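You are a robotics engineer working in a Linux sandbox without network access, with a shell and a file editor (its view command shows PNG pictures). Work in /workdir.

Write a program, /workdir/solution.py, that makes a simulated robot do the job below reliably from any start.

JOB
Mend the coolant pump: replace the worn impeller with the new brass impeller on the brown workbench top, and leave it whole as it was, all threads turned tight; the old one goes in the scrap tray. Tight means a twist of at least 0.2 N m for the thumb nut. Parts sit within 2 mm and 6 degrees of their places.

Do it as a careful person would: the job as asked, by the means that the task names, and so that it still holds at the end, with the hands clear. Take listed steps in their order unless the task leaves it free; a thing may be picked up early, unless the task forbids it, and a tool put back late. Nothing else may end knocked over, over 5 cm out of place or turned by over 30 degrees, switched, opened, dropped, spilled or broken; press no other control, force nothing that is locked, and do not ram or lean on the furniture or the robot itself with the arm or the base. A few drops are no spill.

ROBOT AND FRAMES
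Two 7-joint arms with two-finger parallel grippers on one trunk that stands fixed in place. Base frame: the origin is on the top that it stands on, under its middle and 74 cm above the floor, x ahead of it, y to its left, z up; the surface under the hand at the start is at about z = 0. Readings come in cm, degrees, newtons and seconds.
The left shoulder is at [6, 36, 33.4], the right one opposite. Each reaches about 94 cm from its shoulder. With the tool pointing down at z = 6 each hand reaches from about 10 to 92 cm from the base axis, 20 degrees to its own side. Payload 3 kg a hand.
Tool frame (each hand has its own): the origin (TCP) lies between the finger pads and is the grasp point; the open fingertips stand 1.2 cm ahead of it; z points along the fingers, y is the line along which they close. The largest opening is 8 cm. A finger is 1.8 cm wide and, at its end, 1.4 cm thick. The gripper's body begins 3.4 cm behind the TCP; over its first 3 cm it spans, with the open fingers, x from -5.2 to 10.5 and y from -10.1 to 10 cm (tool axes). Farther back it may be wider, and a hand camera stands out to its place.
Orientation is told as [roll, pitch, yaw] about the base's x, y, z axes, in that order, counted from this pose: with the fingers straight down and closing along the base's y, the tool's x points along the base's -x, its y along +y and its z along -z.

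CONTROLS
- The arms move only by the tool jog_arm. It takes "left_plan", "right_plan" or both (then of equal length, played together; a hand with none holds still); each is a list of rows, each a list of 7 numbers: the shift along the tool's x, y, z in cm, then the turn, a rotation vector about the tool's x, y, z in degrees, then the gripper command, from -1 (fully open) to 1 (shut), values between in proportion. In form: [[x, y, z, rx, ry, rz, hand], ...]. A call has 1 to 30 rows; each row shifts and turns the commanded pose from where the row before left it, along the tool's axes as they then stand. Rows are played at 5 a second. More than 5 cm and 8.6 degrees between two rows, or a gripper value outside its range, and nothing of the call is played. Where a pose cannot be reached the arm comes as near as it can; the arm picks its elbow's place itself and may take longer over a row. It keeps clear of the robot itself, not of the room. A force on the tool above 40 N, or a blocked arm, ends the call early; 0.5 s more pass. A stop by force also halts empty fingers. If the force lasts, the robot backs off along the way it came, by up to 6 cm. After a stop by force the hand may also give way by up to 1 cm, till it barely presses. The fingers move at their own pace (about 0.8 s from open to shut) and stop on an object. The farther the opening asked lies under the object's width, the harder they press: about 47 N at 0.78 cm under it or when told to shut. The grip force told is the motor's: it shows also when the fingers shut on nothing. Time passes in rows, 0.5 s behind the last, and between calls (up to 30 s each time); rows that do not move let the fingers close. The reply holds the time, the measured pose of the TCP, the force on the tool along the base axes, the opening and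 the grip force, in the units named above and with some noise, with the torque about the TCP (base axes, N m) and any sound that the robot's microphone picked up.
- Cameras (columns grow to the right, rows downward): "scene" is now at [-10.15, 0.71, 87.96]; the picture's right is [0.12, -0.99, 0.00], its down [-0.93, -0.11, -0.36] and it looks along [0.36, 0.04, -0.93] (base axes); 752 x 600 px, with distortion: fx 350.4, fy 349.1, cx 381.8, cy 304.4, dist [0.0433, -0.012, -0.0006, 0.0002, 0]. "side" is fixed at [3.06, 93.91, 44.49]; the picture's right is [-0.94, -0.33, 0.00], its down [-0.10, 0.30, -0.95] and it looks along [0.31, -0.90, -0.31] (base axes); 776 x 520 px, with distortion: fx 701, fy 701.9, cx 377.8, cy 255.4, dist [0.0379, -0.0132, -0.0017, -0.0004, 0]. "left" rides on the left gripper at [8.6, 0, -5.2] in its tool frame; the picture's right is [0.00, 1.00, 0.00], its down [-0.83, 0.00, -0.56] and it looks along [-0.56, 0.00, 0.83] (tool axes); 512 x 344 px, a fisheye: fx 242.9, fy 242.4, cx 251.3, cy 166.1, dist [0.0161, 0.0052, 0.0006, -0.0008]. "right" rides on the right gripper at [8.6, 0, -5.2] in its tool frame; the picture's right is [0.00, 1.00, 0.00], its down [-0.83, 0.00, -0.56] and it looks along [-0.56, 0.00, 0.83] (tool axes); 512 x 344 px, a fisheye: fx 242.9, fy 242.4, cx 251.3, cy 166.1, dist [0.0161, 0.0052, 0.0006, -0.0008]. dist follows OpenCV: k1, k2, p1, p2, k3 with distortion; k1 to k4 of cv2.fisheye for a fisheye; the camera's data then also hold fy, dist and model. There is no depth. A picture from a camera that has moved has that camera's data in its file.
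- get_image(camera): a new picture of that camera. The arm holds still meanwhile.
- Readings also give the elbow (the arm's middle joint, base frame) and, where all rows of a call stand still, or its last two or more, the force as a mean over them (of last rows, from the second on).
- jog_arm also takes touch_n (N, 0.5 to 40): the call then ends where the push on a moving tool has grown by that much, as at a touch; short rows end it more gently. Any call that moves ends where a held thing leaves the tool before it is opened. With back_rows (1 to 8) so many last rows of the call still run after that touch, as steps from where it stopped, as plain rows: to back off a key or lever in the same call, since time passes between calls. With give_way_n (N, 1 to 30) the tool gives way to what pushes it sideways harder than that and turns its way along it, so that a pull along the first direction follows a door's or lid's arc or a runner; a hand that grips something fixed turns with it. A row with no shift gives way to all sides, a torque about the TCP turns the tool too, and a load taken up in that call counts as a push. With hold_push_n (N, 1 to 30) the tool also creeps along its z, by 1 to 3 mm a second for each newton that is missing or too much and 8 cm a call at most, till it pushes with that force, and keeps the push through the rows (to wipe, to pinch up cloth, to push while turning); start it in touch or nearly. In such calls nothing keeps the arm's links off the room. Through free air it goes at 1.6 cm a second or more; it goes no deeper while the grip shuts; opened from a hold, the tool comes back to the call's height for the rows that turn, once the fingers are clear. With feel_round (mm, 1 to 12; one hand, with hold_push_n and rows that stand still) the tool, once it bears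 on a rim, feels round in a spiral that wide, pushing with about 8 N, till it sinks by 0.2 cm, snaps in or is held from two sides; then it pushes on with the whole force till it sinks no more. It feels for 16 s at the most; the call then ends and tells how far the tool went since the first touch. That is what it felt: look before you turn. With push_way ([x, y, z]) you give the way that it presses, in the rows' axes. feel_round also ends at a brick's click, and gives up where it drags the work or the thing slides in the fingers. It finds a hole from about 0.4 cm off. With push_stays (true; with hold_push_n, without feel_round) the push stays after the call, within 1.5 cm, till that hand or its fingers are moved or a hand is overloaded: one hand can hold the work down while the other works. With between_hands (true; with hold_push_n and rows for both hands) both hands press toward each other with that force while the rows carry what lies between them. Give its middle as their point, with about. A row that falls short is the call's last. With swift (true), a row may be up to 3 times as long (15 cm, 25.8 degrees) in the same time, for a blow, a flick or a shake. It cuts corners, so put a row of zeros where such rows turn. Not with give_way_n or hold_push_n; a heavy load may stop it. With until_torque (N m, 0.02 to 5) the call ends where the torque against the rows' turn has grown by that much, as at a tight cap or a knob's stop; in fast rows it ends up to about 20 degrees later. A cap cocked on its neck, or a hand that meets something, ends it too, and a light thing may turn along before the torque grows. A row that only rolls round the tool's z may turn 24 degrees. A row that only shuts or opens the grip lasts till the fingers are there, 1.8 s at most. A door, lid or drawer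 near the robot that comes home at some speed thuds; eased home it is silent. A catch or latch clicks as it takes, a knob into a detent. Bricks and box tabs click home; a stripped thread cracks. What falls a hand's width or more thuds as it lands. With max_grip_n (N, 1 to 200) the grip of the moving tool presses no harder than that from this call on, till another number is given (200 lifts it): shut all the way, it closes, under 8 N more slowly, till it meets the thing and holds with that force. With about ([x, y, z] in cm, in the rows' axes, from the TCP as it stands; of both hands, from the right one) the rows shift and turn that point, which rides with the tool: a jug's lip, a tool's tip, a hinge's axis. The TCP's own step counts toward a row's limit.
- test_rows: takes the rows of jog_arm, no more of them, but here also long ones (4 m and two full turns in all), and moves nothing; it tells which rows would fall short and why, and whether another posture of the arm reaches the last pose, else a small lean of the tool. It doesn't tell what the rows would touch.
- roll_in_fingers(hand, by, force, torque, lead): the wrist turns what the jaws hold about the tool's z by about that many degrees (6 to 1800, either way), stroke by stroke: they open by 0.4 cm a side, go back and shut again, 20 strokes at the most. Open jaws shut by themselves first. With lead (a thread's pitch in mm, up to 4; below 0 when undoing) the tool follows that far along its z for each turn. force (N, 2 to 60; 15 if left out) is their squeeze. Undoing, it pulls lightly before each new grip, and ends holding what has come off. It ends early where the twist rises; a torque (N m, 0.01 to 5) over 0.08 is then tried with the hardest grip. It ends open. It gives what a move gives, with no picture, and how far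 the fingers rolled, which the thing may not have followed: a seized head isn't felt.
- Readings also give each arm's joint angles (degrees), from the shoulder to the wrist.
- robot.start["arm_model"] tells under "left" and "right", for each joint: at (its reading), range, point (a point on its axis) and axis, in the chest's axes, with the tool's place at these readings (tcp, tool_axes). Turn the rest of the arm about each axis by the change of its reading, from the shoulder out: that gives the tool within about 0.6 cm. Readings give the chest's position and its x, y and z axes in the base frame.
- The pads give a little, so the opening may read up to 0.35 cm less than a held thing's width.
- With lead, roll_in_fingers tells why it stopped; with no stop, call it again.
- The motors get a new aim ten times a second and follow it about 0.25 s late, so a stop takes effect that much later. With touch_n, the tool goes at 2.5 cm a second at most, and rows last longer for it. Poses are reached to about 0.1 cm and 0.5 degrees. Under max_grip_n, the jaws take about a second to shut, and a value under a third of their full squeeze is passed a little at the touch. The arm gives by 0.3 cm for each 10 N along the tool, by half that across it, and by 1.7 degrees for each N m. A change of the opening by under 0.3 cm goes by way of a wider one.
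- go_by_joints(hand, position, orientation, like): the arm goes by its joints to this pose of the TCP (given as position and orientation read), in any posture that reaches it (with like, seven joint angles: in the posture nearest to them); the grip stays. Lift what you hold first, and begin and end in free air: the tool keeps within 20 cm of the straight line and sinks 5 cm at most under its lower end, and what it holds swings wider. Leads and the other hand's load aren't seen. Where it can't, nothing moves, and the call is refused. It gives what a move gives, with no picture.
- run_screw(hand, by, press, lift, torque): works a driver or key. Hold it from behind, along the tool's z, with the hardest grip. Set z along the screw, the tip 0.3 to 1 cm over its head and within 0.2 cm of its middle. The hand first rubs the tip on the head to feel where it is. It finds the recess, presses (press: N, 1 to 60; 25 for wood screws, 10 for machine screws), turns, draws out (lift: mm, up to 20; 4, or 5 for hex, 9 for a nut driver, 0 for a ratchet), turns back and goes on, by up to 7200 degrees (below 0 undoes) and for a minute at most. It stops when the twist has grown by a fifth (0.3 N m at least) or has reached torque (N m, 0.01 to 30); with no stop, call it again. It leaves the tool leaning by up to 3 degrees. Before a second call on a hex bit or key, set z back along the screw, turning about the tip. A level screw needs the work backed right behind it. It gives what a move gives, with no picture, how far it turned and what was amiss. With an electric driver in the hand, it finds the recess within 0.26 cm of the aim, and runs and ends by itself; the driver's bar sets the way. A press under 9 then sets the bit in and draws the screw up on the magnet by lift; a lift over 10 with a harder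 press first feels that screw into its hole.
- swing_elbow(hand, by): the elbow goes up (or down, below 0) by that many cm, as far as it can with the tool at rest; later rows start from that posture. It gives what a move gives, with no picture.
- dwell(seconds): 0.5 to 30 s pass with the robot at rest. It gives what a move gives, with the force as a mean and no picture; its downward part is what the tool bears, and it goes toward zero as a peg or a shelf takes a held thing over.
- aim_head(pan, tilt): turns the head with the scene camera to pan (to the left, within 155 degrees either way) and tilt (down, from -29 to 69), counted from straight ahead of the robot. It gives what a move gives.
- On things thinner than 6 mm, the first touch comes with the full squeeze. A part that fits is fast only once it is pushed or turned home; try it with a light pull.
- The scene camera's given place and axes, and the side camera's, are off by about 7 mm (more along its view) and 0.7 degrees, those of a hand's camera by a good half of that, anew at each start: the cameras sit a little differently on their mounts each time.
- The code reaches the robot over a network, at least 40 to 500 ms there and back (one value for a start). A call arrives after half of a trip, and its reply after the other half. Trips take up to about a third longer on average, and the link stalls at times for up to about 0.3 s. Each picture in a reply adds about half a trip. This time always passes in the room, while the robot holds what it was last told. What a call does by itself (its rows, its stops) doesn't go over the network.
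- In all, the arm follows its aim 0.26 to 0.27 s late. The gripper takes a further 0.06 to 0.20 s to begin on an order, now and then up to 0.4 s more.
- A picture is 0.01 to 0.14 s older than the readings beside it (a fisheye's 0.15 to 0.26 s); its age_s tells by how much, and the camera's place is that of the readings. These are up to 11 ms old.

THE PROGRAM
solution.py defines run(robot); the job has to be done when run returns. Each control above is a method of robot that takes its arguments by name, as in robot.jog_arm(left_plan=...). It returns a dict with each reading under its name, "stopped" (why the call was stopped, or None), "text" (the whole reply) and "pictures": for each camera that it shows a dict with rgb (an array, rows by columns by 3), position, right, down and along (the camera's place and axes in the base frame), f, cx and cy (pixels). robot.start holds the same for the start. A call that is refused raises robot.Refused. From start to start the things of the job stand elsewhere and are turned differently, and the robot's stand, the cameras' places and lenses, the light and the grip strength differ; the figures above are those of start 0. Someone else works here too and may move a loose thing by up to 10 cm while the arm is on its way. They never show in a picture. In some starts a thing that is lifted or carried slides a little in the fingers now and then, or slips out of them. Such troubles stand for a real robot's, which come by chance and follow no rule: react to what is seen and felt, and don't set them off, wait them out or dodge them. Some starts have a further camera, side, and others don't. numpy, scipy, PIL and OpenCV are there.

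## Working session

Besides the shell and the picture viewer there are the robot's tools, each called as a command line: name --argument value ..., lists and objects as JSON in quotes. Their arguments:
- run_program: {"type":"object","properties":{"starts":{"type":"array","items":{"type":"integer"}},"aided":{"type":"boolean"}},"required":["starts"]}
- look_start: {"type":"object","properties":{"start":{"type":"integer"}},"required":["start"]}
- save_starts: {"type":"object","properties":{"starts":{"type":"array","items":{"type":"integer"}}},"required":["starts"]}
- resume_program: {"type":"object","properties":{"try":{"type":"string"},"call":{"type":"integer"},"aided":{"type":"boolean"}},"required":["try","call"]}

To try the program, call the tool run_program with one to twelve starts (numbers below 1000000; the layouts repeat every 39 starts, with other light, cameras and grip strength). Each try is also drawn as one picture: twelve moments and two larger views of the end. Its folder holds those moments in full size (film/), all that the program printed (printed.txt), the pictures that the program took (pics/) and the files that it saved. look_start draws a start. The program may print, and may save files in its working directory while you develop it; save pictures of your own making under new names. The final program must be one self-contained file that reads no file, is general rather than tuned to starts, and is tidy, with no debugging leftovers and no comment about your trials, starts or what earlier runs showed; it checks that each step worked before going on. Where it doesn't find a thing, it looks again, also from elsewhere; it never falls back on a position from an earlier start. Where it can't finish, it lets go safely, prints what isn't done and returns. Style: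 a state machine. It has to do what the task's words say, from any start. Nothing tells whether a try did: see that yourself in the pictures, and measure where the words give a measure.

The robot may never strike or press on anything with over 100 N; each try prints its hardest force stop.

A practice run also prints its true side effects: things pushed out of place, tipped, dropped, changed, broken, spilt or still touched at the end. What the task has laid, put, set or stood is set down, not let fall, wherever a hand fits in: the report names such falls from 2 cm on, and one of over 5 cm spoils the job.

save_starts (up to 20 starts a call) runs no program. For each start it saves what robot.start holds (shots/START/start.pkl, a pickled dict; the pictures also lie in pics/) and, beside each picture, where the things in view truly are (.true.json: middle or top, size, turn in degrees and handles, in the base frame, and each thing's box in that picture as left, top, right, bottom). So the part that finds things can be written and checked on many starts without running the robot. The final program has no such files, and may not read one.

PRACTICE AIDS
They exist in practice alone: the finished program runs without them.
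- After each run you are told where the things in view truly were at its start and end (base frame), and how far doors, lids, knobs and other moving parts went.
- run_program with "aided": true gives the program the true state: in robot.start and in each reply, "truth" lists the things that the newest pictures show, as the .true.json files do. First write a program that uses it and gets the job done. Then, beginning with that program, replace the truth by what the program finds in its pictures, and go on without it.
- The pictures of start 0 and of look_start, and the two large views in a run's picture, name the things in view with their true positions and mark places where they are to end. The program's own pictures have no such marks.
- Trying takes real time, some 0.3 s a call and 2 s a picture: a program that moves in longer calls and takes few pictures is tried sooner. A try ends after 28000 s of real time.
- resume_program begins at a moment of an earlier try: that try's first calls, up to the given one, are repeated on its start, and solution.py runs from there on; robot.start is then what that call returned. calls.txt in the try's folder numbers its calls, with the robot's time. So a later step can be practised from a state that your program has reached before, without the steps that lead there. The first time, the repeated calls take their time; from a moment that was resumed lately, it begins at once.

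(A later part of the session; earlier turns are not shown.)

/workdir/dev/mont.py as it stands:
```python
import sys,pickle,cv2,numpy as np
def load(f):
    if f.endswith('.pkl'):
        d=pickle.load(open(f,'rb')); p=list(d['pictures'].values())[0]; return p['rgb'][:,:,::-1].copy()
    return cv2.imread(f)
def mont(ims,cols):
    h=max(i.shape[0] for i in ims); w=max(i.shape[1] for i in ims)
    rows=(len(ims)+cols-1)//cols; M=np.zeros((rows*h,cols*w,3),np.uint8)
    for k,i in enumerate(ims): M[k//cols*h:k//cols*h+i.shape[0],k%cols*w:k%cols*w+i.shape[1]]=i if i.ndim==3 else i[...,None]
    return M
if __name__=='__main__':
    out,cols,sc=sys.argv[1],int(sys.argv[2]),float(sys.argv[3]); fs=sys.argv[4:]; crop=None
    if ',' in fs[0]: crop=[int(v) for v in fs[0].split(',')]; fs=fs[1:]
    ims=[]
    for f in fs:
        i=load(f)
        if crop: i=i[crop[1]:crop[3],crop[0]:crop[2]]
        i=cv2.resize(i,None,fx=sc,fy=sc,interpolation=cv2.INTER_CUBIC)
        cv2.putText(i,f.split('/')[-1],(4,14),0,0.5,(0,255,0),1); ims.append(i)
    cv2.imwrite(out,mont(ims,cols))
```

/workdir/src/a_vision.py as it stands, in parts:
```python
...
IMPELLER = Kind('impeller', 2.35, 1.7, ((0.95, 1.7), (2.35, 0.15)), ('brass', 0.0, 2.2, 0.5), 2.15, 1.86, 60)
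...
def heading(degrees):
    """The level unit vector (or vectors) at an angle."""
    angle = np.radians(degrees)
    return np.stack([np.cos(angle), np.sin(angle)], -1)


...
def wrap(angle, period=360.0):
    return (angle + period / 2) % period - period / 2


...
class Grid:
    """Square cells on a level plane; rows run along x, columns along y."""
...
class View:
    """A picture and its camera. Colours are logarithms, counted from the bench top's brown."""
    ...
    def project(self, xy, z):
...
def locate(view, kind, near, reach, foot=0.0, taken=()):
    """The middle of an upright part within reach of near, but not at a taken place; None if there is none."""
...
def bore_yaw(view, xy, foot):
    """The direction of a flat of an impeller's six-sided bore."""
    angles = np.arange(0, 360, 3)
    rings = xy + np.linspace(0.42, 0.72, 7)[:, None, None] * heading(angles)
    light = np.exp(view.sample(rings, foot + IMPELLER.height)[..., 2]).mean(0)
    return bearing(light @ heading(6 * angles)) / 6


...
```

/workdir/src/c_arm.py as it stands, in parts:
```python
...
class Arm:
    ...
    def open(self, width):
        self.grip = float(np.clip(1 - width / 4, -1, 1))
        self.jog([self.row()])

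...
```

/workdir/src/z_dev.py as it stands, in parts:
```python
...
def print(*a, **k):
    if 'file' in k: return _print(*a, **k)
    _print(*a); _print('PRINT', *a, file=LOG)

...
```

```bash
cd /workdir; sed -e 's/left joints allow.*//' runs/018_start5/log.txt | cut -c1-170 | sed -n 1,75p
```

```text
== SURVEY None call 0 t 0 cpu 0
  1 t1.9 jog_6  [50.97, -9.69, 41.99] [0.0, 0.0, 0.0] F [0.6, 0.5, -0.6] Tz 0.0 gap 7.96 0.1 q3 32.0  
  2 t2.9 jog_1  [40.88, -52.66, 41.82] [0.0, 0.0, 0.0] F [-0.8, -0.8, 0.2] Tz 0.01 gap 8.0 0.1 q3 -0.9  right joints allow a turn about the tool's z of: [200.0, -240.0]
  4 image scene
  5 t11.6 jog_29  [-30.27, -70.36, 50.37] [0.1, 0.0, -136.6] F [0.0, 0.8, -0.1] Tz -0.01 gap 8.0 0.1 q3 -49.8  right joints allow a turn about the tool's z of: [110.0, -2
  6 t13.9 go_b0  [-30.25, -70.36, 50.35] [0.2, -0.1, -136.7] F [0.6, 0.6, -0.1] Tz 0.01 gap 8.0 0.1 q3 -6.6  
  7 t18.1 jog_17  [26.42, -16.39, 41.94] [-0.1, -0.2, -98.6] F [0.6, 0.8, 0.3] Tz 0.02 gap 7.96 0.0 q3 46.8  
  8 t20.3 go_b0  [26.41, -16.38, 41.98] [0.0, -0.1, -98.6] F [-0.7, 0.1, 1.4] Tz 0.02 gap 7.96 0.0 q3 46.8  
== MEASURE None call 8 t 20.3 cpu 0
  9 t22.5 jog_7  [26.58, -16.6, 26.97] [0.0, 0.0, -98.6] F [-0.2, 0.4, 0.1] Tz 0.0 gap 7.96 0.1 q3 45.8  
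  10 t23.4 jog_1  [26.59, -16.59, 26.98] [0.0, 0.0, -98.6] F [-0.15, 0.0, 0.06] Tz -0.01 gap 7.96 0.0 q3 45.8  
  11 image left
  12 t26.9 jog_11  [24.23, -18.35, 17.0] [0.2, 0.2, -40.2] F [0.9, -0.2, 0.3] Tz 0.03 gap 7.96 0.0 q3 33.7  
  13 t27.9 jog_1  [24.24, -18.35, 17.02] [0.2, 0.1, -40.3] F [-0.09, 0.21, -0.32] Tz -0.01 gap 7.96 0.0 q3 33.8  
  14 image left
  15 t31.0 jog_10  [33.52, -16.51, 17.04] [-0.1, -0.1, -89.8] F [0.0, 0.0, -0.4] Tz -0.02 gap 7.96 0.0 q3 38.9  
  16 t31.9 jog_1  [33.51, -16.52, 17.06] [-0.1, -0.1, -89.7] F [-0.1, -0.05, -0.1] Tz -0.01 gap 7.96 0.0 q3 38.9  
  17 image left
  18 t35.4 jog_12  [27.7, -9.1, 16.94] [0.1, 0.0, -159.8] F [-0.3, -0.4, -0.3] Tz 0.0 gap 7.96 0.1 q3 61.5  
  19 t36.3 jog_1  [27.69, -9.12, 16.95] [0.1, 0.0, -159.8] F [0.35, 0.04, -0.37] Tz -0.02 gap 7.96 0.2 q3 61.4  
  20 image left
ADJUST 4 [ 27.45 -14.93] -90.33 [ 0.    0.38 -0.78] [-0.12 -0.07  0.44] 0.81 [27.5, -15.0, 7.9]
== MAP None call 20 t 36.3 cpu 1
  21 t40.0 jog_11  [27.43, -15.04, 42.07] [0.2, -0.1, -97.3] F [-0.6, 0.1, -0.4] Tz 0.01 gap 7.96 0.1 q3 69.0  
  23 image scene
  24 t44.1 jog_8  [26.39, -0.44, 29.88] [-0.2, 0.3, -90.8] F [0.4, -1.2, 0.1] Tz -0.02 gap 7.96 0.1 q3 50.9  
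  25 t45.1 jog_1  [26.39, -0.44, 29.85] [-0.2, 0.3, -90.8] F [0.16, -0.39, -0.15] Tz 0.0 gap 7.96 0.1 q3 50.9  
  26 image left
SEEN 26 impeller 30.0 True err [0.17 0.56] yaw 23.1 true [26.5, -0.6, 0.9] 0
== UNSCREW thumb nut call 26 t 45.1 cpu 1
  27 test 12 None
  28 test 16 None
  29 t47.4 jog_1  [26.4, -0.43, 29.85] [-0.2, 0.3, -90.8] F [-0.03, 0.17, -0.09] Tz 0.0 gap 3.6 0.0 q3 50.9  
  30 t52.8 jog_23  [27.53, -9.85, 13.6] [0.2, 0.2, 110.4] F [-0.3, -0.5, 0.3] Tz -0.01 gap 3.6 0.1 q3 48.8  
  31 t54.5 jog_5 touch=4 [27.37, -9.6, 11.22] [-0.1, -0.3, 111.1] F [-0.7, 0.1, 0.2] Tz 0.0 gap 3.6 0.0 q3 45.0  
  32 t55.5 jog_1  [27.53, -9.66, 11.17] [-0.2, 0.2, 110.7] F [-0.5, -0.3, 0.2] Tz 0.03 gap 3.6 0.1 q3 44.7  
  33 t56.4 jog_1  [27.45, -9.71, 11.05] [-0.2, 0.2, 110.7] F [0.0, -0.7, 0.1] Tz 0.04 gap 3.6 0.1 q3 44.5  
  34 t58.1 jog_5 touch=4 [27.42, -9.78, 9.73] [0.2, -0.1, 110.7] F [0.1, 0.7, 0.1] Tz -0.01 gap 3.6 0.0 q3 42.8  
  35 t59.7 jog_1 max_g=25 [27.48, -9.77, 9.74] [0.2, -0.1, 110.8] F [1.88, -0.36, -0.06] Tz -0.04 gap 2.62 25.7 q3 42.7  
  36 t63.5 jog_14  [27.54, -9.78, 9.83] [0.1, 0.2, 39.0] F [2.9, -0.4, 0.0] Tz -0.03 gap 2.62 25.9 q3 -3.9  
  37 t64.6 jog_1  [27.42, -9.76, 9.83] [0.1, 0.2, 39.0] F [0.89, -0.01, -0.26] Tz 0.03 gap 3.62 0.0 q3 -3.8  
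  38 t68.2 jog_14  [27.43, -9.65, 9.82] [0.2, -0.5, 110.0] F [-0.5, 0.7, 0.0] Tz 0.02 gap 3.62 0.1 q3 44.5  
  39 t69.8 jog_1 max_g=25 [27.45, -9.64, 9.8] [0.3, -0.5, 110.4] F [0.22, 0.15, 0.24] Tz 0.0 gap 2.6 25.7 q3 44.4  
  40 t73.3 jog_14  [27.6, -9.71, 9.85] [0.0, 0.3, 39.1] F [-0.1, -1.9, -0.5] Tz 0.03 gap 2.6 25.2 q3 -6.2  
  41 t74.5 jog_1  [27.49, -9.8, 9.99] [0.3, -0.1, 38.9] F [0.54, -0.42, -0.76] Tz 0.01 gap 3.6 0.0 q3 -6.4  
  42 t78.2 jog_14  [27.34, -9.75, 9.96] [0.2, 0.0, 110.7] F [-0.6, 0.2, 0.0] Tz -0.02 gap 3.6 0.1 q3 43.7  
  43 t79.8 jog_1 max_g=25 [27.48, -9.68, 9.95] [0.1, 0.0, 110.7] F [1.82, 0.83, 0.23] Tz 0.0 gap 2.61 26.1 q3 43.6  
  44 t83.4 jog_14  [27.58, -9.74, 10.05] [0.1, 0.2, 39.0] F [2.8, -0.7, 0.6] Tz 0.01 gap 2.61 25.7 q3 -4.2  
  45 t84.6 jog_1  [27.46, -9.71, 10.04] [0.1, 0.2, 38.5] F [1.04, -0.29, -0.05] Tz 0.0 gap 3.63 0.1 q3 -4.1  
  46 t88.2 jog_14  [27.39, -9.77, 10.13] [0.1, -0.3, 110.8] F [-0.5, 0.0, -0.2] Tz 0.0 gap 3.63 0.1 q3 43.4  
  47 t89.8 jog_1 max_g=25 [27.47, -9.73, 10.09] [0.1, -0.3, 110.7] F [0.35, 0.23, -0.01] Tz 0.01 gap 2.59 25.2 q3 43.3  
  48 t93.4 jog_14  [27.55, -9.75, 10.19] [0.2, 0.2, 39.0] F [1.7, -2.1, 0.3] Tz -0.02 gap 2.59 25.6 q3 -4.7  
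  49 t95.1 jog_1  [27.46, -9.71, 10.17] [0.2, 0.2, 38.9] F [0.59, -0.28, -0.08] Tz 0.02 gap 3.61 0.0 q3 -4.7  
  50 t98.7 jog_14  [27.39, -9.7, 10.18] [0.2, -0.5, 110.1] F [-0.1, 0.4, -0.1] Tz -0.05 gap 3.61 0.0 q3 43.1  
  51 t100.0 jog_1 max_g=25 [27.48, -9.68, 10.21] [0.2, -0.5, 110.6] F [0.33, -0.19, 0.07] Tz 0.0 gap 2.61 26.5 q3 43.0  
  52 t103.7 jog_14  [27.59, -9.69, 10.3] [0.0, 0.1, 39.4] F [4.5, -3.9, -3.8] Tz -0.04 gap 2.61 25.8 q3 -4.8  
  53 t105.3 jog_1  [27.6, -9.69, 10.29] [0.0, 0.1, 39.6] F [0.02, -0.2, 0.09] Tz 0.0 gap 3.58 0.1 q3 -4.7  
  54 t109.0 jog_14  [27.46, -9.73, 10.44] [0.3, -0.3, 109.5] F [0.6, 0.3, -0.8] Tz 0.02 gap 3.58 0.1 q3 45.0  
  55 t110.6 jog_1 max_g=25 [27.49, -9.72, 10.42] [0.2, -0.2, 109.8] F [0.4, 0.21, 0.23] Tz -0.01 gap 2.59 25.3 q3 44.7  
  56 t114.1 jog_14  [27.56, -9.76, 10.5] [0.2, 0.1, 39.4] F [2.4, 1.0, 1.2] Tz -0.01 gap 2.59 26.0 q3 -2.6  
  57 t115.2 jog_1  [27.44, -9.84, 10.5] [0.2, 0.1, 38.9] F [0.76, 0.48, 0.02] Tz -0.01 gap 3.6 0.0 q3 -2.4  
  58 t118.8 jog_14  [27.47, -9.79, 10.5] [0.2, -0.2, 110.5] F [0.7, 0.1, 0.1] Tz 0.01 gap 3.6 0.1 q3 43.9  
  59 t120.4 jog_1 max_g=25 [27.5, -9.76, 10.57] [0.1, -0.2, 110.7] F [0.26, 0.15, 0.12] Tz 0.01 gap 2.57 26.3 q3 43.9  
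  60 t124.0 jog_14  [27.55, -9.75, 10.67] [0.2, 0.2, 39.1] F [3.4, -2.7, -1.9] Tz 0.04 gap 2.57 25.9 q3 -3.2  
  61 t125.5 jog_4  [27.55, -9.75, 10.67] [0.3, 0.2, 39.1] F [3.51, -6.07, -9.35] Tz 0.04 gap 2.57 25.9 q3 -3.2  
  62 t126.4 jog_1  [27.55, -9.76, 10.67] [0.4, 0.3, 38.8] F [0.5, -0.3, 1.1] Tz 0.02 gap 2.57 25.7 q3 -3.1  
  63 t127.9 jog_1  [27.55, -9.73, 10.66] [0.4, 0.3, 38.7] F [-0.13, -0.42, -0.17] Tz -0.01 gap 3.68 0.0 q3 -3.0  
  64 t131.4 jog_14  [27.5, -9.73, 10.68] [0.0, -0.2, 110.1] F [-0.6, -0.4, 0.4] Tz -0.02 gap 3.68 0.0 q3 43.7  
  65 t133.1 jog_1 max_g=25 [27.51, -9.78, 10.67] [0.1, -0.3, 111.0] F [-0.23, -0.1, 0.46] Tz 0.0 gap 2.58 25.7 q3 43.6  
  66 t136.6 jog_14  [27.49, -9.81, 10.78] [0.4, 0.2, 38.5] F [1.0, 1.2, -0.2] Tz -0.02 gap 2.58 25.1 q3 -3.4  
  67 t138.2 jog_4  [27.48, -9.81, 11.07] [0.4, 0.2, 38.4] F [-0.12, 0.22, -0.43] Tz 0.02 gap 2.58 25.3 q3 -3.4  
  68 t139.6 jog_1 max_g=60 [27.48, -9.81, 11.05] [0.4, 0.2, 38.4] F [-0.03, 0.16, -0.56] Tz -0.01 gap 2.54 42.9 q3 -3.4  
  69 t140.8 jog_2  [27.46, -9.7, 12.24] [0.4, 0.2, 38.4] F [-0.9, 0.7, 0.4] Tz 0.02 gap 2.54 42.5 q3 -3.4  
== PARK thumb nut call 69 t 140.8 cpu 1
  70 test 12 None
```

```bash
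cd /workdir; cat > dev/vm.py <<'E'
import sys,pickle,cv2,numpy as np
sys.path.insert(0,'/workdir/dev'); sys.path.insert(0,'/workdir/src')
from mont import mont
def vload(f):
    d=pickle.load(open(f,'rb')); d['pic']=dict(d['pic']); d['pic']['rgb']=cv2.imdecode(d['pic']['rgb'],1); return d
if __name__=='__main__':
    out,cols,sc=sys.argv[1],int(sys.argv[2]),float(sys.argv[3]); fs=sys.argv[4:]; crop=None
    if ',' in fs[0]: crop=[int(v) for v in fs[0].split(',')]; fs=fs[1:]
    ims=[]
    for f in fs:
        d=vload(f); i=d['pic']['rgb'][:,:,::-1].copy()
        if crop: i=i[crop[1]:crop[3],crop[0]:crop[2]]
        i=cv2.resize(i,None,fx=sc,fy=sc,interpolation=cv2.INTER_CUBIC)
        cv2.putText(i,'/'.join(f.split('/')[-2:])[:-4]+' '+d['state'],(4,14),0,0.45,(0,255,0),1); ims.append(i)
    cv2.imwrite(out,mont(ims,cols))
E
python dev/vm.py my/a.png 3 1 runs/018_start5/v0074.pkl runs/018_start5/v0128.pkl runs/018_start5/v0147.pkl runs/018_start5/v0151.pkl runs/018_start5/v0026.pkl runs/018_start38/v0151.pkl; python dev/vm.py my/b.png 2 1 runs/018_start38/v0004.pkl runs/018_start38/v0021.pkl runs/018_start5/v0004.pkl runs/018_start5/v0023.pkl
```

```text
(no output)
```

View /workdir/my/a.png

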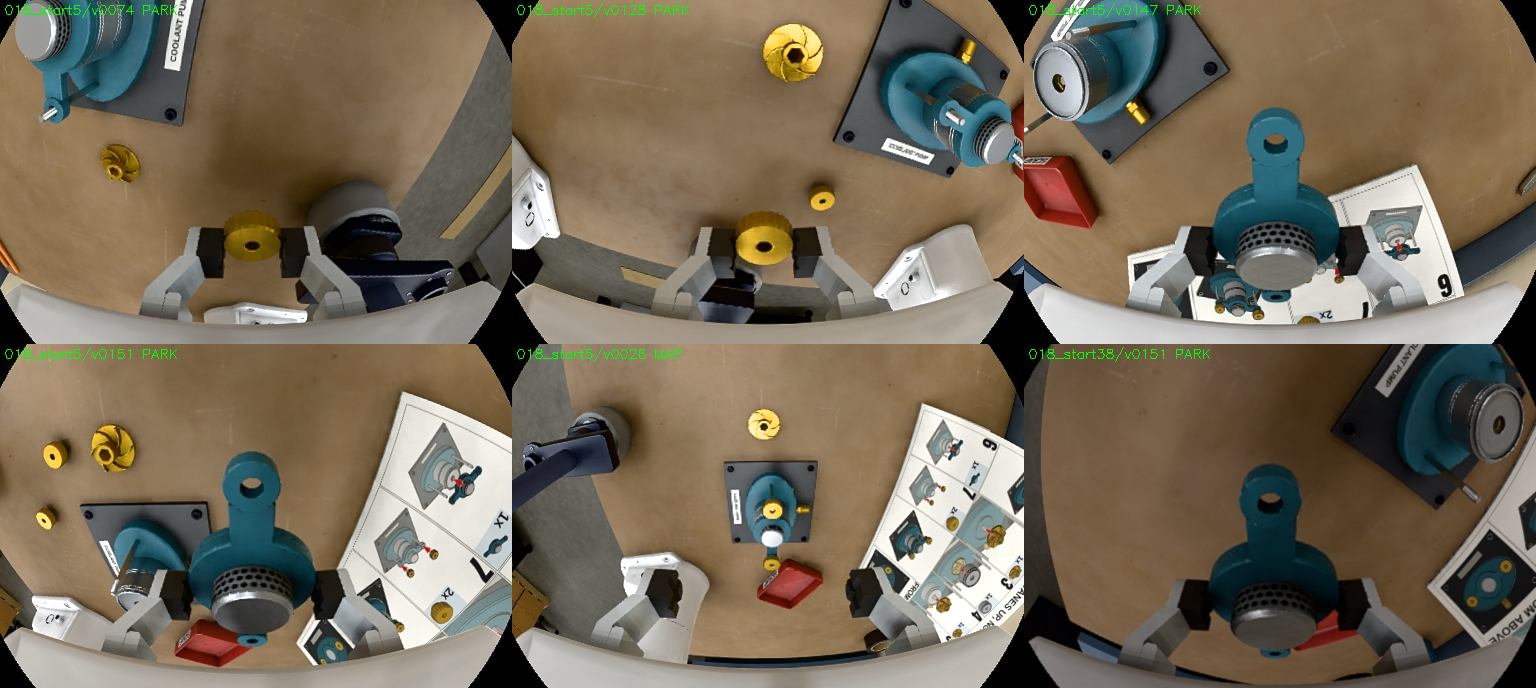

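View /workdir/my/b.png

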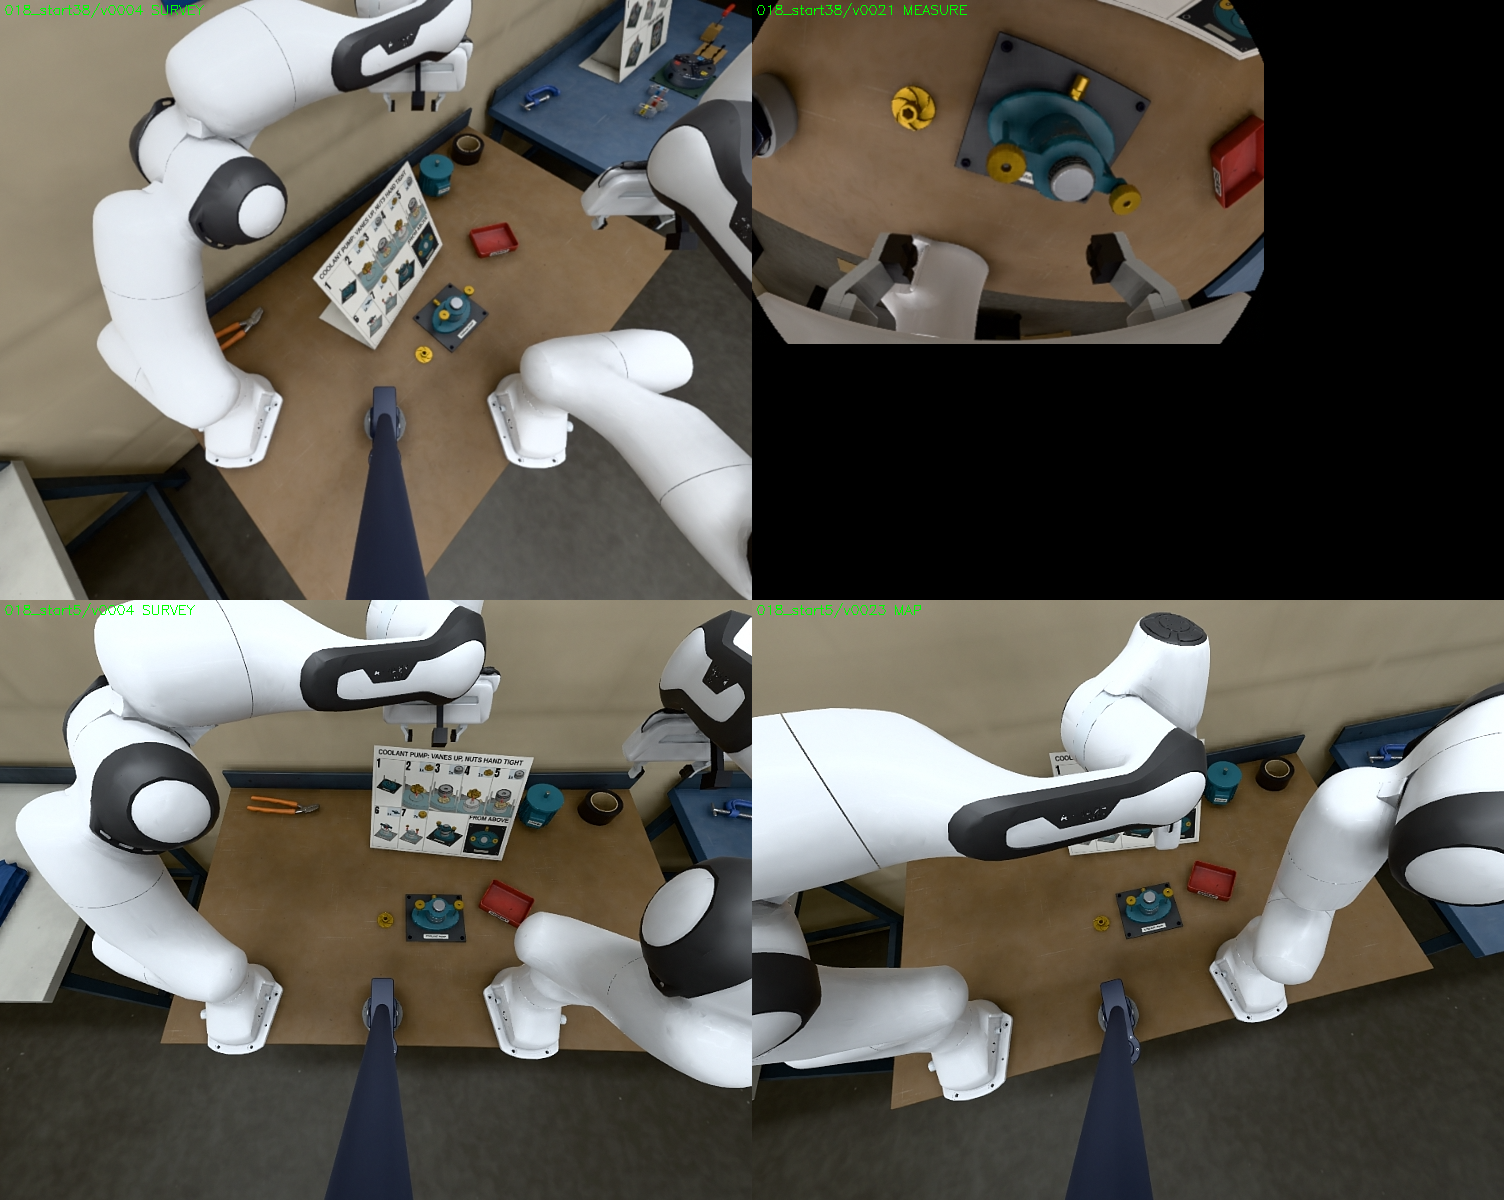

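```bash
cd /workdir; python dev/vm.py my/b.png 3 0.7 runs/018_start38/v0024.pkl runs/018_start38/v0027.pkl runs/018_start38/v0030.pkl; cat > dev/t11.py <<'E'
import sys; sys.path[:0]=['/workdir/dev','/workdir/src']
from vm import *; from a_vision import *
np.set_printoptions(precision=2,suppress=True)
ims=[]
for f in ['018_start5/v0011','018_start5/v0014','018_start5/v0017','018_start5/v0026','018_start5/v0074','018_start5/v0128','018_start5/v0151','018_start38/v0012','018_start38/v0015','018_start38/v0018','018_start38/v0021','018_start38/v0033','018_start38/v0078','018_start38/v0133']:
    d=vload(f'/workdir/runs/{f}.pkl'); mount=vload(f"/workdir/runs/{f.split('/')[0]}/"+('v0026' if 'start5' in f else 'v0033')+'.pkl')['mount']
    v=View(d['pic'],mount)
    t=[t for t in d['truth'] if t['name']=='brass impeller' and t['centre'][2]<2]
    if not t: continue
    t=t[0]; xy=locate(v,IMPELLER,np.array(t['centre'][:2]),3)
    if xy is None: print(f,'none'); continue
    print(f,v.origin,xy-t['centre'][:2],round(wrap(bore_yaw(v,xy,0)-t['yaw'],60),1),t['yaw'])
    g=Grid(xy,3,0.025); px=v.project(g.xy,1.7).astype(np.float32); im=cv2.remap(d['pic']['rgb'],px,None,cv2.INTER_CUBIC)[:,:,::-1].copy()
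    for k in range(6):
        p=heading(t['yaw']+60*k)*0.75/0.025+120; cv2.circle(im,(int(p[1]),int(p[0])),2,(0,0,255),-1)
    ims.append(im)
cv2.imwrite('/workdir/my/a.png',mont(ims,6))
E
python dev/t11.py
```

```text
018_start5/v0011 none
018_start5/v0014 [ 17.52 -12.63  23.19] [0.07 0.22] 1.3 -44.0
018_start5/v0017 none
018_start5/v0026 [26.56  8.36 36.05] [0.12 0.57] 27.0 -44.0
018_start5/v0074 [ 16.28 -16.5   19.82] [0.17 0.09] -1.6 -44.0
018_start5/v0128 [28.38  2.36 19.71] [0.13 0.11] -0.4 -44.0
018_start5/v0151 [39.18  5.79 19.73] [-0.26  0.18] -1.5 -44.0
018_start38/v0012 [ 28.07 -10.99  32.77] [-0.05  0.09] -0.1 -101.0
018_start38/v0015 [ 21.9  -25.07  22.7 ] [-0.07  0.12] -0.8 -101.0
018_start38/v0018 none
018_start38/v0021 [29.96 -7.72 22.88] [-0.14 -0.03] -0.0 -101.0
018_start38/v0033 [ 25.31 -16.18  35.7 ] [ 0.1  -0.03] -3.2 -101.0
018_start38/v0078 [ 5.48 -9.89 19.28] [ 0.05 -0.07] 3.2 -101.0
018_start38/v0133 [11.87 -7.83 19.24] [ 0.04 -0.1 ] 0.3 -101.0
```

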